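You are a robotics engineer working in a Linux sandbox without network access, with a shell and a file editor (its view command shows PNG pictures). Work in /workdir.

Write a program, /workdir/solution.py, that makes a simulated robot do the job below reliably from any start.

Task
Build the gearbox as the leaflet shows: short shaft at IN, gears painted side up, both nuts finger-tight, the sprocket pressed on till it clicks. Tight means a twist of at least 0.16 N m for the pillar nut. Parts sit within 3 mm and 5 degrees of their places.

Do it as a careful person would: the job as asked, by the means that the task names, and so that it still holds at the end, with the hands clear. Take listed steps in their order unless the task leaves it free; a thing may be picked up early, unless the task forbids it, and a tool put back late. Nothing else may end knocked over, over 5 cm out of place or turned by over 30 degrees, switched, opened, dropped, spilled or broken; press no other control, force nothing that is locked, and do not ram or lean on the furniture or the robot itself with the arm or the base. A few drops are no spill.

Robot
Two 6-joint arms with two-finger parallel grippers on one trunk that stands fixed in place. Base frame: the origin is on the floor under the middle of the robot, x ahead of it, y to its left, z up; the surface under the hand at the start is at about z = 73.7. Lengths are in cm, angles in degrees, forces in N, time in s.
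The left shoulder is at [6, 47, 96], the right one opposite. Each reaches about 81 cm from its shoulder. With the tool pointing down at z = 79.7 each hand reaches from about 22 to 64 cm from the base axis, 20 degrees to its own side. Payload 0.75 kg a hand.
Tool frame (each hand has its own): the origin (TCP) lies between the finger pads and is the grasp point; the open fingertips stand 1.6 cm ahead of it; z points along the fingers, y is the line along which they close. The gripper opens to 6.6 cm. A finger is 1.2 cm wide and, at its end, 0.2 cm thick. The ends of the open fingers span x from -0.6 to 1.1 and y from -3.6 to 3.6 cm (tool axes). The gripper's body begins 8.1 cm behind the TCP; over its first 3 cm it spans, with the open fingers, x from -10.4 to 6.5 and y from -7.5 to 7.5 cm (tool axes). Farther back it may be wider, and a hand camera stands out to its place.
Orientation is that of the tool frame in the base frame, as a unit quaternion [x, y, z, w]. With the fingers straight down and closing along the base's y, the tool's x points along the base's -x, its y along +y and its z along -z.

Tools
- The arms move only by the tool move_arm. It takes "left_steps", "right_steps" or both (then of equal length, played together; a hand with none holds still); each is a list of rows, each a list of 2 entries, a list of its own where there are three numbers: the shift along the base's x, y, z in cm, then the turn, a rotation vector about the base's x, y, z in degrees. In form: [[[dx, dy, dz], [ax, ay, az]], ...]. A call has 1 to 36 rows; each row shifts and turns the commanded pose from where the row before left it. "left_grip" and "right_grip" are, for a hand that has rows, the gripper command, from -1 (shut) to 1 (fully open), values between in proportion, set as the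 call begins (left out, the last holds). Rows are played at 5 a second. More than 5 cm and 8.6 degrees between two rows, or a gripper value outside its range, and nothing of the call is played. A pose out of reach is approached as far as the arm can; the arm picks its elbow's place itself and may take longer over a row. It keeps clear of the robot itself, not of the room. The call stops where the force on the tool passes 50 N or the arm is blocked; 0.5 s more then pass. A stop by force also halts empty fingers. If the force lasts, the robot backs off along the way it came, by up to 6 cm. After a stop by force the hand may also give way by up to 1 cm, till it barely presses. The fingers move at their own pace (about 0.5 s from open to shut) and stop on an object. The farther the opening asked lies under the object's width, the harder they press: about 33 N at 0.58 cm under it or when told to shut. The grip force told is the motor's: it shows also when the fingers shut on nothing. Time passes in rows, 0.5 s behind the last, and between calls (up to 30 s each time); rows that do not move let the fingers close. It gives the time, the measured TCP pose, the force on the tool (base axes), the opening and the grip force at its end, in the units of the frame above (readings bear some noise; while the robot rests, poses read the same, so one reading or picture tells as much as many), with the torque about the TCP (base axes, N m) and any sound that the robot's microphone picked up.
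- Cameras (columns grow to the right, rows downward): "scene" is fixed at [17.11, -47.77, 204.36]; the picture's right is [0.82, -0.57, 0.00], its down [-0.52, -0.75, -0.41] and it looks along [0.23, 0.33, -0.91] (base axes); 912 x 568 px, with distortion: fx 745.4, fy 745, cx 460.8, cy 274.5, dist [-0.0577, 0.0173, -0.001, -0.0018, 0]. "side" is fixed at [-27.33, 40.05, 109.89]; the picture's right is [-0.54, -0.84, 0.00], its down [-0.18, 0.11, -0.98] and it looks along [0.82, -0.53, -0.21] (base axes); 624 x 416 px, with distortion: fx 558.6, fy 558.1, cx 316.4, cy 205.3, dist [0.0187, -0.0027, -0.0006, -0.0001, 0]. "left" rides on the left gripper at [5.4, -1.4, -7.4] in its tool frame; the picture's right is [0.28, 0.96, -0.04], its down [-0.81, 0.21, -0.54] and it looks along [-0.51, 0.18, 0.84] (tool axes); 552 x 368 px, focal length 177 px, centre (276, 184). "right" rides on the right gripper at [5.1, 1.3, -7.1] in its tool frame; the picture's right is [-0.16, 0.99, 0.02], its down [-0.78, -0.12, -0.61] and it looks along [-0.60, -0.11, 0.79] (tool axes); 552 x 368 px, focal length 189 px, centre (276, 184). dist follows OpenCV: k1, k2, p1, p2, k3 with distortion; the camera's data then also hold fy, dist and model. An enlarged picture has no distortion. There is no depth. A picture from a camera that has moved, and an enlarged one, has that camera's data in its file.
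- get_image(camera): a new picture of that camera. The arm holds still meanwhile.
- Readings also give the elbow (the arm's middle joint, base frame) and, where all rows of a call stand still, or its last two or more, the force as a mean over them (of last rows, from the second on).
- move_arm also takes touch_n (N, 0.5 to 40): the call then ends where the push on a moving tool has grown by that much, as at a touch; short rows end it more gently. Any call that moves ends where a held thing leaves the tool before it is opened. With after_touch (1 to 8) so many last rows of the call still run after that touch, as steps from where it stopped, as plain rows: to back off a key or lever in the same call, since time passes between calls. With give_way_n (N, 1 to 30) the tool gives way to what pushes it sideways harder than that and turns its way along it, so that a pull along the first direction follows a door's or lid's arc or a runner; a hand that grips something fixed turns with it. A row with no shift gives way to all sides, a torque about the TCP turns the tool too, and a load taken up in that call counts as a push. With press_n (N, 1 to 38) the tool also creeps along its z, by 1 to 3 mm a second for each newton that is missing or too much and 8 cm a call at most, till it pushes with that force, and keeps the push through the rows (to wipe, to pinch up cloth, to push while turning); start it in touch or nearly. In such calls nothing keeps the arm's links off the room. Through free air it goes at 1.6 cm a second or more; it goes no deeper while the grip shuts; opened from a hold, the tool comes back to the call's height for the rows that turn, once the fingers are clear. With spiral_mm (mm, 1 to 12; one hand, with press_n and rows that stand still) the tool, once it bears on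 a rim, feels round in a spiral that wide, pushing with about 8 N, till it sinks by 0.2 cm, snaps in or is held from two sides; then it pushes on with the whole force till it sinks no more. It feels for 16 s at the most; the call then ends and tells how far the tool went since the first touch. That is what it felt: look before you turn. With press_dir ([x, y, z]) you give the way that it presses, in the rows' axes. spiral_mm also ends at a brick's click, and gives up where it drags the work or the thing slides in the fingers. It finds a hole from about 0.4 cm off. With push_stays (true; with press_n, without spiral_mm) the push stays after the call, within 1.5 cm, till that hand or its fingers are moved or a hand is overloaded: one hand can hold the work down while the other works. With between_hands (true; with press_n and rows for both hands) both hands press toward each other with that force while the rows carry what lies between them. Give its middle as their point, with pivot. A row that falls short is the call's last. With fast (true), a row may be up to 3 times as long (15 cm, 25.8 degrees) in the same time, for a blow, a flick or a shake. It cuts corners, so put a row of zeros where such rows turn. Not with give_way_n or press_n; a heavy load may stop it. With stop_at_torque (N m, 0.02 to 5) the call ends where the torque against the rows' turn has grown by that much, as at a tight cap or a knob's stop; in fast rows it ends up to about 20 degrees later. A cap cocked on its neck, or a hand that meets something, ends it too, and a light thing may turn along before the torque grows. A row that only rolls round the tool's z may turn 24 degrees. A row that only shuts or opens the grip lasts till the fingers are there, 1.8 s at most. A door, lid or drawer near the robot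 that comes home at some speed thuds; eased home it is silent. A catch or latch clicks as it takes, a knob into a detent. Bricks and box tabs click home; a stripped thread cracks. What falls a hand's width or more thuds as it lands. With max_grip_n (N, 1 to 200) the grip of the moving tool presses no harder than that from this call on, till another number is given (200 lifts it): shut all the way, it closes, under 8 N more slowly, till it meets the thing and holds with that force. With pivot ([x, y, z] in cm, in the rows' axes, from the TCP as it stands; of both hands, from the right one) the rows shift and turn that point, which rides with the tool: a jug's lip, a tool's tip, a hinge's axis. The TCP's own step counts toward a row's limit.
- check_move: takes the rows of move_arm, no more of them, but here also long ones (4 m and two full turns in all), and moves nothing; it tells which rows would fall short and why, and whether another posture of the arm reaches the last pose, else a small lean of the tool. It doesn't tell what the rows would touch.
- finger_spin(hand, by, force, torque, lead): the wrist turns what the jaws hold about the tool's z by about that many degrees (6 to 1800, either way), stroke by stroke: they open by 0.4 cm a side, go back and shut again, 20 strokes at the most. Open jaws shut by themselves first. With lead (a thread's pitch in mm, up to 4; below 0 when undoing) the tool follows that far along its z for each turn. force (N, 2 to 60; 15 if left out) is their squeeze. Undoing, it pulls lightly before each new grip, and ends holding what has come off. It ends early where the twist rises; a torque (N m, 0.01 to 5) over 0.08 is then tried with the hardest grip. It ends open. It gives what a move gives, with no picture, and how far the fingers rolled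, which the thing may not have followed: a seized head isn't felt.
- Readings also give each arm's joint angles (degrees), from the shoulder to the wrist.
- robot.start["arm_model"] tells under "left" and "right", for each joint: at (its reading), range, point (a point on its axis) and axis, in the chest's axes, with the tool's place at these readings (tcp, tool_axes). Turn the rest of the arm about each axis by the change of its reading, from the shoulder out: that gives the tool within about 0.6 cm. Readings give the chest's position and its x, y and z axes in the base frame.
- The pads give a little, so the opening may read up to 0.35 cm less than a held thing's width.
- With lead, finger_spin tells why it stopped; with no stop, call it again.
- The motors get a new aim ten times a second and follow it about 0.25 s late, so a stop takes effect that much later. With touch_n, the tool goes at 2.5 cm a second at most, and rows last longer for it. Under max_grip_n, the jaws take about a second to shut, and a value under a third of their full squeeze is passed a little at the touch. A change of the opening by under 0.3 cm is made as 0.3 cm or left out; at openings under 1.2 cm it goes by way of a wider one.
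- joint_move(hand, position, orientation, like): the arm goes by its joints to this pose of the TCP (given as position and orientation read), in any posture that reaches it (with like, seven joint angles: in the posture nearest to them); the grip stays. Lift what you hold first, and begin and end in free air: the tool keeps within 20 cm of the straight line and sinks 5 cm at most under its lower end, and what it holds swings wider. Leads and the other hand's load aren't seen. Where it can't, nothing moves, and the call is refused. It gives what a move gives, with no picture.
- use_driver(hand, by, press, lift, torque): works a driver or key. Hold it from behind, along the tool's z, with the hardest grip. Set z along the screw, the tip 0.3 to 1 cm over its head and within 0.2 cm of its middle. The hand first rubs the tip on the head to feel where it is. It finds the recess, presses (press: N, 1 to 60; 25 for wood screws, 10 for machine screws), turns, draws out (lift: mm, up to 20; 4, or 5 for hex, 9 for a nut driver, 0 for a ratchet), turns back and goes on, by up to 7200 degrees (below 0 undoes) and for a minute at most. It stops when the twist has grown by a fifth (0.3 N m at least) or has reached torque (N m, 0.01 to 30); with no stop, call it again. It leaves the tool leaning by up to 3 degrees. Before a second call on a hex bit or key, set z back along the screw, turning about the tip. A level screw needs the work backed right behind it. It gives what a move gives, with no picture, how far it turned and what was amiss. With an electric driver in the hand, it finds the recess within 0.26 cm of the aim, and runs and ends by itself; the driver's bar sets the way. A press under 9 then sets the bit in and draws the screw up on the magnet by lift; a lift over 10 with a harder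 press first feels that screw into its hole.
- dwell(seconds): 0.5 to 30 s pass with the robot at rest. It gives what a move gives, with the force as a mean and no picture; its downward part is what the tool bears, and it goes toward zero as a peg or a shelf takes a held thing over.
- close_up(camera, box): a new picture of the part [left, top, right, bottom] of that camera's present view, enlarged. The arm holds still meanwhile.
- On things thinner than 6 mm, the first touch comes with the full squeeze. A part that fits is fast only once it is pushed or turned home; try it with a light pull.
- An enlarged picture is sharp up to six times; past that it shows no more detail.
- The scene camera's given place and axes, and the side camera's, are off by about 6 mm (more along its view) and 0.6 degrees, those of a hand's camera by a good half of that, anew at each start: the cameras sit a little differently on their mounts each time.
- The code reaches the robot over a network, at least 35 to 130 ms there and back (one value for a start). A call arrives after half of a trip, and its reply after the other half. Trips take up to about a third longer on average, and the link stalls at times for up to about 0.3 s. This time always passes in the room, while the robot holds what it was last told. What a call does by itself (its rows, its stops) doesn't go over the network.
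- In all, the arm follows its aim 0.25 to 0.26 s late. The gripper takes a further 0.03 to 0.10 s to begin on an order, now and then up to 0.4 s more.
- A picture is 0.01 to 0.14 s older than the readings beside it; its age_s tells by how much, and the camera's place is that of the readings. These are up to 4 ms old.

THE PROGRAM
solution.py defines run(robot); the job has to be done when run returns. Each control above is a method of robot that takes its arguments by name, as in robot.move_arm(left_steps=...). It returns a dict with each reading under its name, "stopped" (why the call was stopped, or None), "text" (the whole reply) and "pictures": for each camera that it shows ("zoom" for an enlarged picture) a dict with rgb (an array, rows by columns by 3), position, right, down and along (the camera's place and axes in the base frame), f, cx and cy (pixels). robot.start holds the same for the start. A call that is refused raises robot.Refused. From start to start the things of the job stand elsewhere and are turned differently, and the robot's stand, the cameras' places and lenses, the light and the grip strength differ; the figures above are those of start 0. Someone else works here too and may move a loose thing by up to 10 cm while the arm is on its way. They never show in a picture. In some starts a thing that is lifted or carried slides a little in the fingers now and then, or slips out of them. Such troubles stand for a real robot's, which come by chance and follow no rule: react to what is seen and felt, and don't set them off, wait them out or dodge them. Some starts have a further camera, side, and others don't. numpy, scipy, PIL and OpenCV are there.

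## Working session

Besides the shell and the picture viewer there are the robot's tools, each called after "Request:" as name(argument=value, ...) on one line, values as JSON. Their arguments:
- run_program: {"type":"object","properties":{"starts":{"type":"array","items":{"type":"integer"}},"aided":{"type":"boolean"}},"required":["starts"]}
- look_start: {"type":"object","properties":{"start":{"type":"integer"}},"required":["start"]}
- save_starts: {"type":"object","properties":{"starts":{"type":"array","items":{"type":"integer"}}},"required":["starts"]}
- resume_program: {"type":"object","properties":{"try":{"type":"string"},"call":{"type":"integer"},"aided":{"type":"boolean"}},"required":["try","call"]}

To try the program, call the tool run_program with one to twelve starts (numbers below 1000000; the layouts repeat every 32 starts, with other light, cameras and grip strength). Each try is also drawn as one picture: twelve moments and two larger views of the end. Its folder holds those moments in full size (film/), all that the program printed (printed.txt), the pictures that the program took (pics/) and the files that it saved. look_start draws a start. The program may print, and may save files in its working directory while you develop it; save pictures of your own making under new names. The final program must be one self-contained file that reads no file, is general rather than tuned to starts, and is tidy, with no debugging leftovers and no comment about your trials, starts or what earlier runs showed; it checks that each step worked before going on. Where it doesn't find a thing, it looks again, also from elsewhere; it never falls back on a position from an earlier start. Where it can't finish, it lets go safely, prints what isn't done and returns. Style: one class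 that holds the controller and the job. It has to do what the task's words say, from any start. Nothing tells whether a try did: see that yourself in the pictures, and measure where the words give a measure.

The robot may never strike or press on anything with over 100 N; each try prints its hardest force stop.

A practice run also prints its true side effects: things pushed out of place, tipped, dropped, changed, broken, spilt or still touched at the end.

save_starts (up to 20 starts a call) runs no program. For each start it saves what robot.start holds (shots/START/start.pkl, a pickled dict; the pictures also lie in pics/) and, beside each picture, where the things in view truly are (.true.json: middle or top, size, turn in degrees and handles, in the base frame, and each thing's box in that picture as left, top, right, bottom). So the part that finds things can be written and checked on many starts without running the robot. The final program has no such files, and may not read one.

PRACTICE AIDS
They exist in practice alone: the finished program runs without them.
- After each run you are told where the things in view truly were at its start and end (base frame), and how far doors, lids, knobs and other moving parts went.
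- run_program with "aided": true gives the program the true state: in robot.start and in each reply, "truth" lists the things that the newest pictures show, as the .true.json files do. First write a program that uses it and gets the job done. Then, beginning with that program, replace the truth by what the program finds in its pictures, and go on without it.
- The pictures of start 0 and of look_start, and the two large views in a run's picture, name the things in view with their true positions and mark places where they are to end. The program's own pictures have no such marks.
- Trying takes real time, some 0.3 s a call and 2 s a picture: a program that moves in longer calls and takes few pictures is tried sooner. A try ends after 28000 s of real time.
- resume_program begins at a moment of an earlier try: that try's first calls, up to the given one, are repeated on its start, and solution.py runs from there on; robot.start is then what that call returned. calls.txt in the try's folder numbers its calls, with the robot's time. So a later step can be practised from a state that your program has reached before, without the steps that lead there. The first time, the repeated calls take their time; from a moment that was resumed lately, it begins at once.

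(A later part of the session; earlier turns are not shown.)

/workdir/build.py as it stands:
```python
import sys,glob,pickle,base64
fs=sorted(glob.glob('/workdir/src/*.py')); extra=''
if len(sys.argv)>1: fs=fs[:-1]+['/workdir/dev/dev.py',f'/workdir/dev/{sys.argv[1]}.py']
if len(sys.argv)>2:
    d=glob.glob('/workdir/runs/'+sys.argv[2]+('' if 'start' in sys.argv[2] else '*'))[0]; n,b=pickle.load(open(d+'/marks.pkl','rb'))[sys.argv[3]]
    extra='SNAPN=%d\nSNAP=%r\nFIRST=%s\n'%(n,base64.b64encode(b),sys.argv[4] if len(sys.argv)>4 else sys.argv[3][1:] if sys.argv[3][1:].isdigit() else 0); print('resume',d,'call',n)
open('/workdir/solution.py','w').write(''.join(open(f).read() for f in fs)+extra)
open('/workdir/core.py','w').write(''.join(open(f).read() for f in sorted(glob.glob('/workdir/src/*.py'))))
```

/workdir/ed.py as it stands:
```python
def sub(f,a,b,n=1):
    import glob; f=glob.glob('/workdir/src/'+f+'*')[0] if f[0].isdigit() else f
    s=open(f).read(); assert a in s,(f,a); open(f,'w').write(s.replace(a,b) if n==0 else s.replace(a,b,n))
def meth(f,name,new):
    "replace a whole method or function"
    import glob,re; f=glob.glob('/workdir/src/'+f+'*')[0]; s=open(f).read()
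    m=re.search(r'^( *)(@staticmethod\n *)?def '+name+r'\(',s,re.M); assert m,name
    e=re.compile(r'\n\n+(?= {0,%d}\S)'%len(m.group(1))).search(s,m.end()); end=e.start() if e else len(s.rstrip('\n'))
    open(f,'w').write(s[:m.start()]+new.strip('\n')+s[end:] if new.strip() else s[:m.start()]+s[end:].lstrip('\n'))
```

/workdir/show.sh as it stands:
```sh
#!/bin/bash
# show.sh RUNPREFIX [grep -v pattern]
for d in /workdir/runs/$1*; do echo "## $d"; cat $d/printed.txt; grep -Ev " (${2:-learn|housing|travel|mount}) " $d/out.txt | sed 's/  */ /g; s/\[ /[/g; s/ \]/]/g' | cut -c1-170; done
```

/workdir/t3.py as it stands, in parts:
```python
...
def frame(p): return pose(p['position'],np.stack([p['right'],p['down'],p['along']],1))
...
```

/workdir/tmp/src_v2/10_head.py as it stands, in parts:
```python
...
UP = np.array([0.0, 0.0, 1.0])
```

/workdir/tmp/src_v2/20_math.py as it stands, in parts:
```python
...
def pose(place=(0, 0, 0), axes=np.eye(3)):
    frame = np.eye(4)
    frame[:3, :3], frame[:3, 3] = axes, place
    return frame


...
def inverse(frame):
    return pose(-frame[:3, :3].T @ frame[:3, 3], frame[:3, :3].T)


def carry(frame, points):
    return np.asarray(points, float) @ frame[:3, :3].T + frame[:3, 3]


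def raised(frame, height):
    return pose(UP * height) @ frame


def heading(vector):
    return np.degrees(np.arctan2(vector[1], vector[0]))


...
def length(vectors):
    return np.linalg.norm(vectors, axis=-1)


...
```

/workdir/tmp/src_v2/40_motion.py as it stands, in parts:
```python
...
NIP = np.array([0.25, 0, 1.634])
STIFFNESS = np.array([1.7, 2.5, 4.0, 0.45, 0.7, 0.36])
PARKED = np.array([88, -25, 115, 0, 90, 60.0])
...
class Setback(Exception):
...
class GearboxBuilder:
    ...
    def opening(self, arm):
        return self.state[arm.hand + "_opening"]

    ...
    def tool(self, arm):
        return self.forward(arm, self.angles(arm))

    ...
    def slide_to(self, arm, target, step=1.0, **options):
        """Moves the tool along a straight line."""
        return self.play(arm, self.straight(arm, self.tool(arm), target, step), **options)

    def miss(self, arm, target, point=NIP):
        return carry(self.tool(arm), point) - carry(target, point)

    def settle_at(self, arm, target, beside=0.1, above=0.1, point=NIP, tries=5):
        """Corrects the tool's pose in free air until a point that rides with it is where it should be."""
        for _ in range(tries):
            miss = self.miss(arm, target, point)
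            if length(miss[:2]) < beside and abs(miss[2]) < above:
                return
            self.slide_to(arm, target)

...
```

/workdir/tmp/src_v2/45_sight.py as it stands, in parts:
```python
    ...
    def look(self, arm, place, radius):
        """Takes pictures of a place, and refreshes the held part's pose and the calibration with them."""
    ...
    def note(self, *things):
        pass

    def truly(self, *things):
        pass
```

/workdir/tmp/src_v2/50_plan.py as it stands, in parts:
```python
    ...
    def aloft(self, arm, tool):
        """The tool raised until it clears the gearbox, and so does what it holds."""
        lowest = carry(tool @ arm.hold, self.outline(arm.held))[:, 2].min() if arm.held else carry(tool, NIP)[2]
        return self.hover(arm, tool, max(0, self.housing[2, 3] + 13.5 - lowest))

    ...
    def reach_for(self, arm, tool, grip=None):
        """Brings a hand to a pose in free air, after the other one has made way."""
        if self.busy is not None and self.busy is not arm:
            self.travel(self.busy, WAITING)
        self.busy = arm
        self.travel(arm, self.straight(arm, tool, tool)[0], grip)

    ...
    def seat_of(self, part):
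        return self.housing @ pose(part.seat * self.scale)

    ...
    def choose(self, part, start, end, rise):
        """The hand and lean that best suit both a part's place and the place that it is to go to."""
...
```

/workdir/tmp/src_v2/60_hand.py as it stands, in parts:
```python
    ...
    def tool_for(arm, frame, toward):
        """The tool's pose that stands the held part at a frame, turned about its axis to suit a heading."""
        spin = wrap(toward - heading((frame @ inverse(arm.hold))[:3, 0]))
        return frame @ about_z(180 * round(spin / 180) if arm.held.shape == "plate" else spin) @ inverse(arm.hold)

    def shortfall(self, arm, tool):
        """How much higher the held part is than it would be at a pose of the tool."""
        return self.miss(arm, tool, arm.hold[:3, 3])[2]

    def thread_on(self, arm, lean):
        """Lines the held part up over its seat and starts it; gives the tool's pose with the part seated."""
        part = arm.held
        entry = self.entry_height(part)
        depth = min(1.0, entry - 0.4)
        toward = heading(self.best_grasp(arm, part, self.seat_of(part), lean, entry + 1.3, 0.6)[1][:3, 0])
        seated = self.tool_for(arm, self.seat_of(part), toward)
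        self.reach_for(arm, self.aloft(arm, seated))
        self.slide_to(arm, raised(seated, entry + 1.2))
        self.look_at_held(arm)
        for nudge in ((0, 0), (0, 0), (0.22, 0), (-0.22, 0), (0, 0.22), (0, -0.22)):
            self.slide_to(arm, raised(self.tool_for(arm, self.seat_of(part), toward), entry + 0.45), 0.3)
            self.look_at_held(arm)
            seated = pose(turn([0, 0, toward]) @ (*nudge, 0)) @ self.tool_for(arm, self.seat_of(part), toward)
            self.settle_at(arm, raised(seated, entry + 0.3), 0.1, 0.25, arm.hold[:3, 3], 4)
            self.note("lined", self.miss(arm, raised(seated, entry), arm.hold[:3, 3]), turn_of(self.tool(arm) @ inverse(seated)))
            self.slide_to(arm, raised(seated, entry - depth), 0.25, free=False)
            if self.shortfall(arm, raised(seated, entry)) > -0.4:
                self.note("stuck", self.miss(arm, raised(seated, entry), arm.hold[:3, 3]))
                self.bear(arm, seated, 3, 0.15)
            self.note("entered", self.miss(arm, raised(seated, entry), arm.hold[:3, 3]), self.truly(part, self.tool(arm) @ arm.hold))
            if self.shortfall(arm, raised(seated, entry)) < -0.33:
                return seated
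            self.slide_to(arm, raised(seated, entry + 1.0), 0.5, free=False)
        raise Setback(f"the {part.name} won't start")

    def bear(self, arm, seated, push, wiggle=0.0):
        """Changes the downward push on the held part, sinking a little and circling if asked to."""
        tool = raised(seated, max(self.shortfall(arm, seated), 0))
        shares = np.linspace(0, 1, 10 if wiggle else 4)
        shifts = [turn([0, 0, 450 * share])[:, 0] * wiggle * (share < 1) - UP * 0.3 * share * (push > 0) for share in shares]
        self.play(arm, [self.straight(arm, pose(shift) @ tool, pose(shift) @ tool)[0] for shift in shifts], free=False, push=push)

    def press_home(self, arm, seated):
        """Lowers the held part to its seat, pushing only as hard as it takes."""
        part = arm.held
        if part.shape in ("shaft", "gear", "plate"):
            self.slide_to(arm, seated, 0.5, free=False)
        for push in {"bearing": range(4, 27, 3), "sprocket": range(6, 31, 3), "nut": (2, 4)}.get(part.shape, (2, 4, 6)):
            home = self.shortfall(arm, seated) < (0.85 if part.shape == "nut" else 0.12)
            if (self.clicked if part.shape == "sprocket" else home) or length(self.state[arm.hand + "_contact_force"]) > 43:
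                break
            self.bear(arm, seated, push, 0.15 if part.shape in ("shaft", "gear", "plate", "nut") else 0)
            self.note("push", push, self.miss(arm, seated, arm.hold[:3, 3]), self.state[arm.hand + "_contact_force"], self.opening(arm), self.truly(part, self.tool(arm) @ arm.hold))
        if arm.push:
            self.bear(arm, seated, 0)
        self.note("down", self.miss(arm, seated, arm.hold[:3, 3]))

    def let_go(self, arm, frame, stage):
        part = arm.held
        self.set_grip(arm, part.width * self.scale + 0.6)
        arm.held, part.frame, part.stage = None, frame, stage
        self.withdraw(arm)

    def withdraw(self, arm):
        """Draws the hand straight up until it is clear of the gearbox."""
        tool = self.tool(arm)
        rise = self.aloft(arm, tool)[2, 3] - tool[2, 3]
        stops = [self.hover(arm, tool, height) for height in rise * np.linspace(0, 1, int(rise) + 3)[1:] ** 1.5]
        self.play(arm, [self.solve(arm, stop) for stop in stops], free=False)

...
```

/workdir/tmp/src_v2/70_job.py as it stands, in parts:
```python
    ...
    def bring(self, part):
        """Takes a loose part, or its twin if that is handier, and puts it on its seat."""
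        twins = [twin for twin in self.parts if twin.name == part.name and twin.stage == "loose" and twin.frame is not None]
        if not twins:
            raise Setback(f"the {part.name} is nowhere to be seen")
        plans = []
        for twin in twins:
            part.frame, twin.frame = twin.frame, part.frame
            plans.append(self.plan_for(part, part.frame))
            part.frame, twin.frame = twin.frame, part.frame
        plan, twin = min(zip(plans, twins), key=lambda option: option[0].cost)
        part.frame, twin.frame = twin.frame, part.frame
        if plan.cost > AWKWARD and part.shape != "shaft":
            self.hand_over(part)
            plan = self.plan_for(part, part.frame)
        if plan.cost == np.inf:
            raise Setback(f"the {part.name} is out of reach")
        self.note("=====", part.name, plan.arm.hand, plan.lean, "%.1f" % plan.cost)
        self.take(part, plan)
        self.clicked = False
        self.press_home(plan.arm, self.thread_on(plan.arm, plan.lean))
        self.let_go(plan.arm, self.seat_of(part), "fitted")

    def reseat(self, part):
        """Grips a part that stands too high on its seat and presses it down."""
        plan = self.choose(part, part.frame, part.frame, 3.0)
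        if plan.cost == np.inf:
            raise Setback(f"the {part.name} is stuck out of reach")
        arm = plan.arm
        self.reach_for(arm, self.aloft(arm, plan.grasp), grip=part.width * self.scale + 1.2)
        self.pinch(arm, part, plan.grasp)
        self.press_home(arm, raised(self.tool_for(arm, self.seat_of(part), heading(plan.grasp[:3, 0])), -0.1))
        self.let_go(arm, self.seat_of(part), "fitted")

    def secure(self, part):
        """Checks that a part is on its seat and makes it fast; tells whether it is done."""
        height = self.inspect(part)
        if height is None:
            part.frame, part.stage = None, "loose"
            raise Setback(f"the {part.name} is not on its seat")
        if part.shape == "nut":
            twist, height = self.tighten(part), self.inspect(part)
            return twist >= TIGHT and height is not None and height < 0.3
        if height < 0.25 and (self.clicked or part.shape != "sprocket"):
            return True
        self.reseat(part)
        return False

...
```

```bash
cd /workdir && for s in 0 5 10; do ./show.sh 022_start$s | grep -E "##|SETBACK|relay|stuck|push|REPLY|TWIST|strokes|wall|MARK (t|e)" | cut -c1-150 | awk '/REPLY the torque/{n++;next} {print} END{print n" torque stops"}'; done
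```

```text
## /workdir/runs/022_start0
91 p54 push 2 [0.06 -0.01 -0.05] [11.6, -10.3, -2.0] 1.02 TRUE [-0.4 0.2 0.1] y-88 t0
120 p66 push 2 [0.16 0.13 0.03] [12.2, -11.2, -0.4] 1.02 TRUE [-0.4 0.1 -0.] y-77 t1
126 p68 relay left 24 [33.98 -1.74 73.7]
212 p102 SETBACK the large yellow gear is not where it was
314 p149 push 2 [0.07 0.09 -0.04] [13.6, 10.1, -0.7] 3.14 TRUE [-0.3 0.2 0.1] y-5 t1
377 p173 push 4 [-0.1 0.18 0.34] [-5.5, 4.6, 6.6] 2.51 TRUE [-0.3 0.2 0.1] y119 t0
378 p173 push 7 [-0.03 0.04 -0.02] [2.7, -2.4, 13.8] 2.51 TRUE [-0.3 0.3 0.] y119 t1
408 p185 stuck [0.18 0.23 -0.2]
410 p185 push 4 [0.05 0.03 2.14] [-4.8, -3.7, 9.5] 2.51 TRUE [-0.2 0.2 0.1] y157 t0
411 p185 push 7 [-0.12 -0.06 1.2] [2.8, 1.7, 10.6] 2.51 TRUE [-0.3 0.2 0.] y158 t0
412 p185 push 10 [-0.09 -0.14 0.01] [-1.5, -1.1, 13.9] 2.51 TRUE [-0.3 0.2 0.1] y157 t1
473 p209 stuck [0.36 -0.19 0.07]
480 p211 MARK t11 t=716
480 p211 strokes left -19 60.00 0.67
663 p213 REPLY stopped in row 9 (left hand): the torque grew by the amount asked; the commanded pose is now the measured one []
667 p213 TWIST 0.23
699 p225 stuck [0.25 0.19 0.04]
706 p227 MARK t12 t=1081
706 p227 strokes right -32 120.00 0.65
798 p229 REPLY stopped in row 3 (right hand): the torque grew by the amount asked; the commanded pose is now the measured one []
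802 p229 TWIST 0.23
830 p241 REPLY ['heard: snap']
830 p241 push 6 [0. 0.07 0.03] [0.1, 0.4, 13.0] 2.22 TRUE [-0.3 0.1 -0.1] y111 t0
839 p244 MARK end t=1350
839 p244 wall 1430.69 cpu 104.97 {'joint_move': 3, 'get_image': 50, 'move_arm': 1205, 'close_up': 57}
 torque stops
## /workdir/runs/022_start5
122 p66 push 2 [-0.01 -0.05 -0.02] [4.6, -3.7, 0.2] 1.09 TRUE [0.1 -0.4 0.1] y-83 t1
138 p72 REPLY stopped in row 7 (right hand): the held thing left the tool; the commanded pose is now the measured one []
138 p72 SETBACK stopped in row 7 (right hand): the held thing left the tool; the commanded pose is now the measured one
300 p144 stuck [0.36 -0.47 -0.02]
356 p168 stuck [0.17 0.15 -0.22]
358 p168 push 4 [0.02 -0.01 0.9] [-3.5, -3.3, 9.9] 2.67 TRUE [0.2 -0.3 0.1] y-141 t1
359 p168 push 7 [-0.06 -0.15 0.01] [-0.4, -0.5, 10.3] 2.67 TRUE [0.2 -0.3 0.1] y-140 t0
386 p180 push 4 [0.12 -0.06 2.54] [2.8, 2.0, 9.1] 2.67 TRUE [0.2 -0.3 0.2] y8 t1
387 p180 push 7 [-0.02 -0.2 1.47] [0.1, -0.6, 8.7] 2.67 TRUE [0.2 -0.2 0.1] y8 t1
388 p180 push 10 [-0.12 -0.25 0.06] [1.1, 2.3, 11.9] 2.67 TRUE [0.2 -0.3 0.1] y8 t1
419 p192 stuck [0.16 -0.26 -0.25]
450 p204 stuck [0.04 -0.26 0.02]
457 p206 MARK t11 t=652
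457 p206 strokes left 0 300 0.66
525 p208 REPLY stopped in row 10 (left hand): the torque grew by the amount asked; the commanded pose is now the measured one []
530 p208 TWIST 0.25
561 p222 MARK t12 t=876
561 p222 strokes right 0 300 0.64
614 p224 REPLY stopped in row 17 (right hand): the torque grew by the amount asked; the commanded pose is now the measured one []
619 p224 TWIST 0.25
644 p236 push 6 [0.03 -0.05 0.15] [-2.0, -2.6, 11.5] 2.37 TRUE [0.2 -0.3 -0.] y154 t0
645 p236 REPLY ['heard: snap']
645 p236 push 9 [0.09 0.04 0.03] [-1.2, -2.3, 19.0] 2.37 TRUE [0.2 -0.3 0.] y154 t0
654 p239 MARK end t=1118
654 p239 wall 1236.92 cpu 92.35 {'close_up': 69, 'get_image': 54, 'joint_move': 4, 'move_arm': 1006}
 torque stops
## /workdir/runs/022_start10
168 p87 push 2 [-0. -0.04 -0.03] [10.1, 8.5, -1.5] 5.09 TRUE [0.1 0.6 0.3] y178 t0
197 p99 push 2 [-0.02 0.04 -0.04] [9.6, 10.1, -0.9] 4.86 TRUE [-0. 0.5 0.3] y-42 t0
312 p147 stuck [0.22 -0.18 -0.19]
314 p147 push 4 [-0.02 0.02 0.69] [-5.6, 3.9, 7.4] 2.66 TRUE [-0. 0.6 0.3] y102 t0
315 p147 push 7 [-0. -0.01 0.01] [-2.2, 1.3, 11.4] 2.66 TRUE [-0.1 0.6 0.3] y101 t0
346 p159 push 4 [-0.1 -0.04 2.17] [0.5, -0.2, 6.9] 2.66 TRUE [-0. 0.6 0.4] y17 t1
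347 p159 push 7 [-0.13 -0.2 0.76] [1.4, 1.8, 7.3] 2.66 TRUE [0. 0.6 0.3] y17 t1
348 p159 push 10 [-0.04 -0.11 -0.05] [-4.1, -2.4, 16.7] 2.66 TRUE [0. 0.6 0.3] y17 t1
377 p171 push 2 [0.05 -0.05 -0.] [8.2, -5.2, -0.4] 4.16 TRUE [-0. 0.6 0.4] y-88 t3
410 p185 MARK t11 t=559
410 p185 strokes left 0 300 0.63
460 p187 REPLY stopped in row 29 (left hand): the torque grew by the amount asked; the commanded pose is now the measured one []
465 p187 TWIST 0.25
501 p201 MARK t12 t=802
501 p201 strokes right 0 300 0.68
556 p203 REPLY stopped in row 29 (right hand): the torque grew by the amount asked; the commanded pose is now the measured one []
561 p203 TWIST 0.25
591 p215 push 6 [-0.03 -0.04 0.16] [-2.0, -2.1, 12.4] 2.37 TRUE [0. 0.6 0.2] y143 t0
592 p215 push 9 [0.01 0.06 0.14] [-4.7, -3.5, 17.9] 2.37 TRUE [-0. 0.6 0.2] y143 t1
593 p215 push 12 [0.03 0.03 0.13] [-1.4, 0.2, 22.6] 2.37 TRUE [-0. 0.5 0.2] y144 t1
594 p215 push 15 [-0.02 0.02 -0.24] [-3.9, -1.7, 27.4] 2.43 TRUE [0. 0.6 0.6] y144 t1
595 p215 REPLY ['heard: snap']
595 p215 push 18 [-0.04 -0.06 -0.35] [-1.2, -0.1, 30.3] 2.40 TRUE [-0.1 0.6 0.6] y145 t1
604 p218 MARK end t=1045
604 p218 wall 1183.78 cpu 73.87 {'move_arm': 1005, 'close_up': 45, 'get_image': 46, 'joint_move': 4}
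 torque stops
```

```bash
cd /workdir && ./show.sh 022_start5 'learn|travel|found|housing|mount' | sed -n '/MARK p2/,/MARK p3/p' | cut -c1-140 | head -16; ./show.sh 022_start0 | sed -n '/MARK t11/,/MARK p12/p' | awk 'NR<8||NR>60' | cut -c1-120;  ./show.sh 022_start10 | sed -n '/MARK t11/,/MARK p12/p' | cut -c1-120
```

```text
128 p68 MARK p2 t=200
128 p68 ===== small red gear right 30 1.3
132 p70 spot small red gear 0.97 1.00 108 [43.83 -16.46 73.72] [-0.09 -0.11 -0.07]
135 p72 spot small red gear 0.95 1.00 108 [43.81 -16.45 73.75] [-0.03 0.01 0.03]
136 p72 at grasp [-0.03 0.03 -0.02] [0.05 0.03 0.01 0.07 0.11 -0.]
137 p72 gripped 2.92 3.07
138 p72 REPLY stopped in row 7 (right hand): the held thing left the tool; the commanded pose is now the measured one []
138 p72 SETBACK stopped in row 7 (right hand): the held thing left the tool; the commanded pose is now the measured one
138 p72 MARK safe138 t=219
159 p86 ===== small red gear right 30 1.3
163 p88 spot small red gear 0.97 1.00 108 [43.91 -16.63 73.68] [-0.07 -0.16 -0.15]
166 p90 spot small red gear 0.95 1.00 108 [43.95 -16.53 73.81] [0.04 0.1 0.13]
168 p90 at grasp [-0.1 0.01 -0.07] [-0.04 0.09 -0.39 -0.21 0.45 0.07]
169 p90 gripped 2.92 3.07
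172 p92 hold 0.98 0.98 198 [0.01 -0.01 0.04] [0. 0.03 0.03] [0.04 0.57 0.05] TRUE [0.1 -0.4 0.2] y-157 t0
177 p94 hold 0.91 0.91 198 [-0.01 -0. 0.01] [0. 0.01 0.02] [0.02 0.27 0.03] TRUE [0.3 -0.4 0.1] y-178 t0
480 p211 MARK t11 t=716
480 p211 strokes left -19 60.00 0.67
487 p213 stroke 0.67 [0.02 -0.03 -0.1] 1.30 TRUE [-0.3 0.2 0.8] y175 t0
488 p213 swung 60 False [0. -0.08 -0.02] 1.30 0.07 32.40 TRUE [-0.3 0.2 0.7] y115 t0
492 p213 stroke 0.65 [-0.05 -0.01 -0.12] 1.30 TRUE [-0.3 0.2 0.7] y113 t0
493 p213 swung 60 False [-0.06 0.02 -0.11] 1.30 0.12 32.80 TRUE [-0.3 0.2 0.7] y52 t0
497 p213 stroke 0.63 [-0.01 -0.01 -0.06] 1.28 TRUE [-0.3 0.2 0.7] y51 t0
647 p213 stroke 0.06 [0.07 -0. 0.] 1.14 TRUE [-0.3 0.2 0.2] y-151 t0
648 p213 swung 60 False [0.02 -0.07 0.04] 1.14 0.08 32.80 TRUE [-0.3 0.2 0.2] y150 t0
652 p213 stroke 0.04 [0.01 -0.01 -0.02] 1.14 TRUE [-0.3 0.2 0.2] y149 t0
653 p213 swung 60 False [-0.01 -0.02 -0.01] 1.14 0.10 33.10 TRUE [-0.3 0.2 0.1] y89 t0
657 p213 stroke 0.02 [0.06 -0.02 -0.06] 1.14 TRUE [-0.3 0.2 0.1] y89 t0
658 p213 swung 60 False [-0.01 -0.05 -0.03] 1.14 0.09 33.10 TRUE [-0.3 0.2 0.1] y29 t0
662 p213 stroke 0.00 [-0.09 -0.02 -0.02] 1.14 TRUE [-0.3 0.2 0.1] y29 t0
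663 p213 REPLY stopped in row 9 (left hand): the torque grew by the amount asked; the commanded pose is now the measured
663 p213 swung 52 True [-0.02 0.03 -0.05] 1.15 -0.01 32.60 TRUE [-0.3 0.2 0.1] y-19 t0
664 p213 swung 60 False [-0.01 0.01 -0.02] 1.20 0.39 33.30 TRUE [-0.3 0.2 0.1] y-20 t0
665 p213 swung 68 False [-0.01 0.01 -0.] 1.26 0.29 32.90 TRUE [-0.3 0.2 0.1] y-20 t0
667 p213 TWIST 0.23
671 p215 seen nut 0.95 95 [-0.03 0. 0.1] TRUE [-0.2 0.2 -0.] y-20 t0
671 p215 MARK p12 t=1040
410 p185 MARK t11 t=559
410 p185 strokes left 0 300 0.63
416 p187 stroke 0.63 [0.1 -0.05 -0.03] 1.22 TRUE [-0.1 0.6 1.1] y93 t0
418 p187 swung 300 False [0.13 0.03 -0.03] 1.22 0.12 32.80 TRUE [-0.1 0.6 1.] y151 t0
423 p187 stroke 0.53 [0.05 0.05 -0.04] 1.22 TRUE [-0.1 0.6 1.] y151 t0
425 p187 swung 300 False [0.02 0.02 -0.04] 1.22 0.11 32.90 TRUE [-0.1 0.6 0.9] y-150 t0
430 p187 stroke 0.42 [0.06 -0. -0.04] 1.22 TRUE [-0.1 0.6 0.9] y-150 t0
432 p187 swung 300 False [0.08 0.03 -0.07] 1.22 0.14 32.70 TRUE [-0.1 0.6 0.8] y-89 t0
438 p187 stroke 0.32 [0.06 0.01 -0.05] 1.22 TRUE [-0.1 0.6 0.8] y-89 t0
440 p187 swung 300 False [0.06 0.03 -0.05] 1.22 0.11 32.80 TRUE [-0.1 0.6 0.7] y-29 t0
445 p187 stroke 0.22 [-0.04 0.2 -0.23] 1.22 TRUE [-0.1 0.6 0.7] y-29 t0
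447 p187 swung 300 False [-0.15 0.03 -0.2] 1.22 0.11 32.80 TRUE [-0.1 0.6 0.6] y31 t0
452 p187 stroke 0.11 [0.03 0.05 0.03] 1.22 TRUE [-0.1 0.6 0.6] y31 t0
454 p187 swung 300 False [0.03 0.03 0.02] 1.22 0.14 32.70 TRUE [-0.1 0.6 0.5] y90 t0
459 p187 stroke 0.01 [0.02 0.09 -0.12] 1.22 TRUE [-0.1 0.6 0.5] y90 t0
460 p187 REPLY stopped in row 29 (left hand): the torque grew by the amount asked; the commanded pose is now the measure
460 p187 swung 202 True [0.04 -0.05 -0.2] 1.22 -0.28 32.80 TRUE [-0.1 0.6 0.4] y-112 t0
461 p187 swung 210 False [0.03 -0.01 -0.19] 1.22 0.25 33.10 TRUE [-0.1 0.6 0.4] y-118 t0
462 p187 swung 218 False [0.05 0.06 -0.19] 1.25 0.44 32.70 TRUE [-0.1 0.6 0.4] y-120 t0
463 p187 swung 226 False [0.09 0.16 -0.18] 1.31 0.39 33.30 TRUE [-0.1 0.6 0.4] y-120 t0
465 p187 TWIST 0.25
470 p189 seen nut 0.93 95 [0.02 0.05 -0.01] TRUE [-0.1 0.5 0.4] y-120 t0
470 p189 MARK p12 t=751
```

View /workdir/runs/022_start5/film.png

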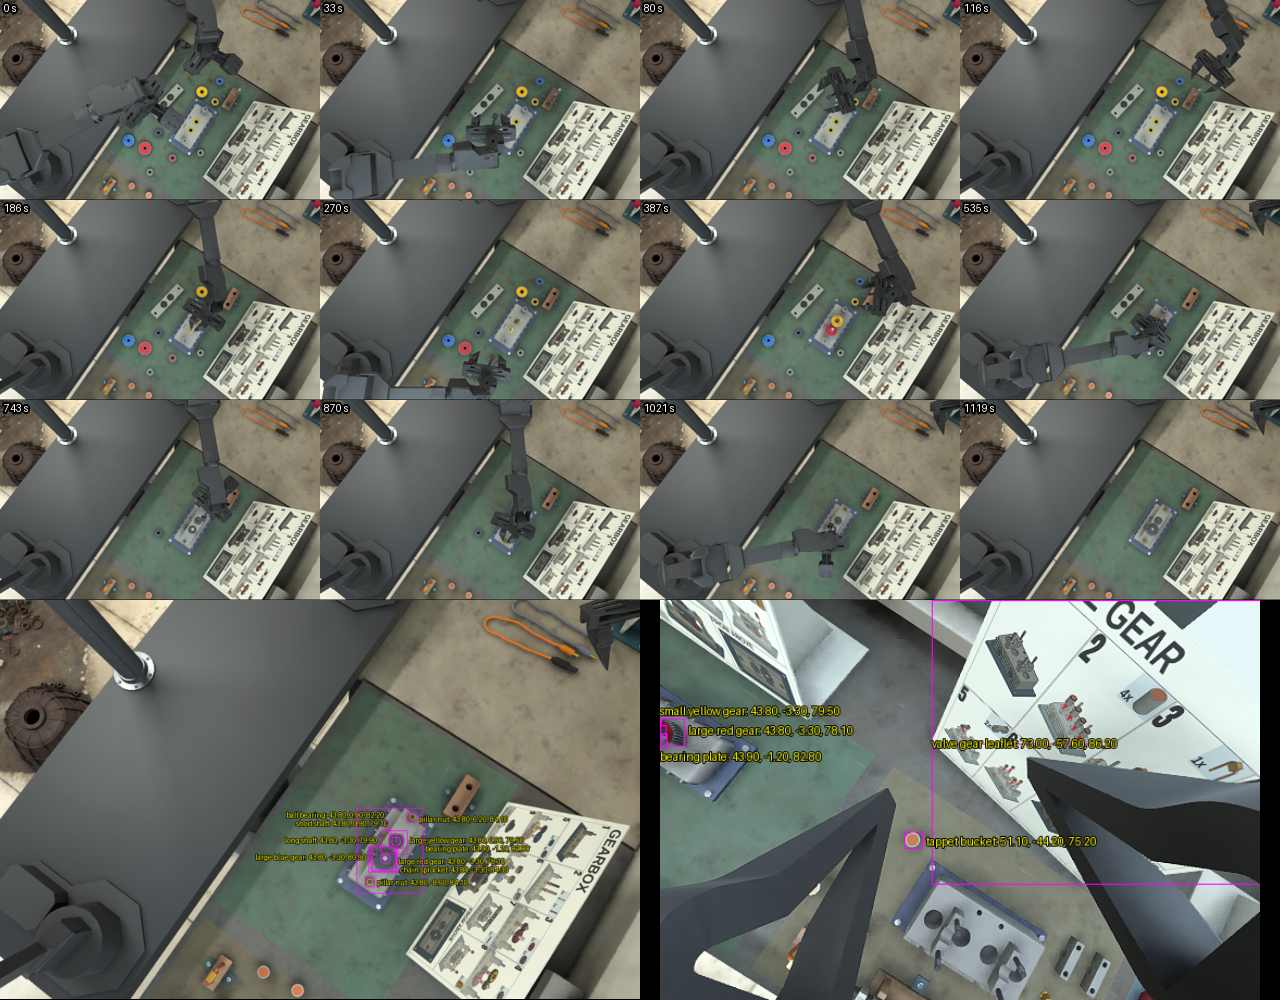

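```bash
cd /workdir && python3 - <<'E'
from ed import *
sub('40','STIFFNESS =','HEEL = np.array([-0.186, 0, 1.634])\nSTIFFNESS =')
sub('60','''raised(seated, entry)) < -0.33:''','''raised(seated, entry)) < (-0.15 if part.shape == "bearing" else -0.33):''')
meth('60','press_home','''
    def press_home(self, arm, part, seated, pushes, wiggle=0.0):
        """Pushes a part toward its seat, only as hard as it takes."""
        for push in pushes:
            home = self.shortfall(arm, seated) < (0.85 if part.shape == "nut" else 0.12)
            if (self.clicked if part.shape == "sprocket" else home) or length(self.state[arm.hand + "_contact_force"]) > 43:
                break
            self.bear(arm, seated, push, wiggle)
            self.note("push", push, self.miss(arm, seated, arm.hold[:3, 3]), self.state[arm.hand + "_contact_force"], self.opening(arm), self.truly(part, self.tool(arm) @ arm.hold))
        if arm.push:
            self.bear(arm, seated, 0)
        self.note("down", self.miss(arm, seated, arm.hold[:3, 3]))

    def lower(self, arm, seated):
        """Takes the held part down to its seat and lets go of it."""
        part = arm.held
        if part.shape in ("bearing", "sprocket"):
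            self.press_home(arm, part, seated, (4, 7, 10, 12))
        else:
            if part.shape != "nut":
                self.slide_to(arm, seated, 0.5, free=False)
            self.press_home(arm, part, seated, (2, 4, 5), 0.15)
        self.let_go(arm, self.seat_of(part), "fitted")
''')
sub('70','''        self.press_home(plan.arm, self.thread_on(plan.arm, plan.lean))
        self.let_go(plan.arm, self.seat_of(part), "fitted")
''','''        self.lower(plan.arm, self.thread_on(plan.arm, plan.lean))
''')
sub('70','''        self.press_home(arm, raised(self.tool_for(arm, self.seat_of(part), heading(plan.grasp[:3, 0])), -0.1))
        self.let_go(arm, self.seat_of(part), "fitted")
''','''        self.lower(arm, self.tool_for(arm, self.seat_of(part), heading(plan.grasp[:3, 0])))

    def tamp(self, part):
        """Presses a push fit home with the fingertips, one on each side of the shaft."""
        straddle = Record(**{**vars(part), "width": 1.7, "nip": part.height + 0.4})
        plan = self.choose(straddle, part.frame, part.frame, 3.0)
        if plan.cost == np.inf:
            raise Setback(f"the {part.name} is stuck out of reach")
        arm = plan.arm
        self.reach_for(arm, self.aloft(arm, plan.grasp), grip=6.6)
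        self.look(arm, part.frame[:3, 3], 6)
        touching = pose(carry(part.frame, UP * part.height * self.scale) - carry(plan.grasp, HEEL)) @ plan.grasp
        arm.hold = inverse(touching) @ part.frame
        self.slide_to(arm, raised(touching, 2.4), grip=straddle.width * self.scale)
        self.settle_at(arm, raised(touching, 2.4), 0.15, 0.4)
        self.slide_to(arm, touching, 0.3, free=False)
        self.press_home(arm, part, self.seat_of(part) @ inverse(arm.hold), range(7, 32, 3))
        self.withdraw(arm)
''')
sub('70','''        self.reseat(part)
        return False''','''        if part.shape in ("bearing", "sprocket"):
            self.tamp(part)
        else:
            self.reseat(part)
        return False''')
sub('70','height < 0.25 and','height < 0.2 and')
E
python3 build.py full
cat > sum.sh <<'E'
#!/bin/bash
for d in /workdir/runs/$1*; do echo "## $(basename $d) $(grep 'MARK end' $d/out.txt) $(cat $d/printed.txt|cut -c1-400)"; awk '/MARK p/{p=$4} /SETBACK|relay|REPLY|anchor ref|no holder/{ if ($0 ~ /torque grew|heard: snap/ || ($0 ~ /SETBACK stopped/)) next; print "  ",p,$0}' $d/out.txt | sed 's/; the commanded pose is now the measured one//' | cut -c1-150 | head -${2:-12}; done
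E
chmod +x sum.sh
```

```text
(no output)
```

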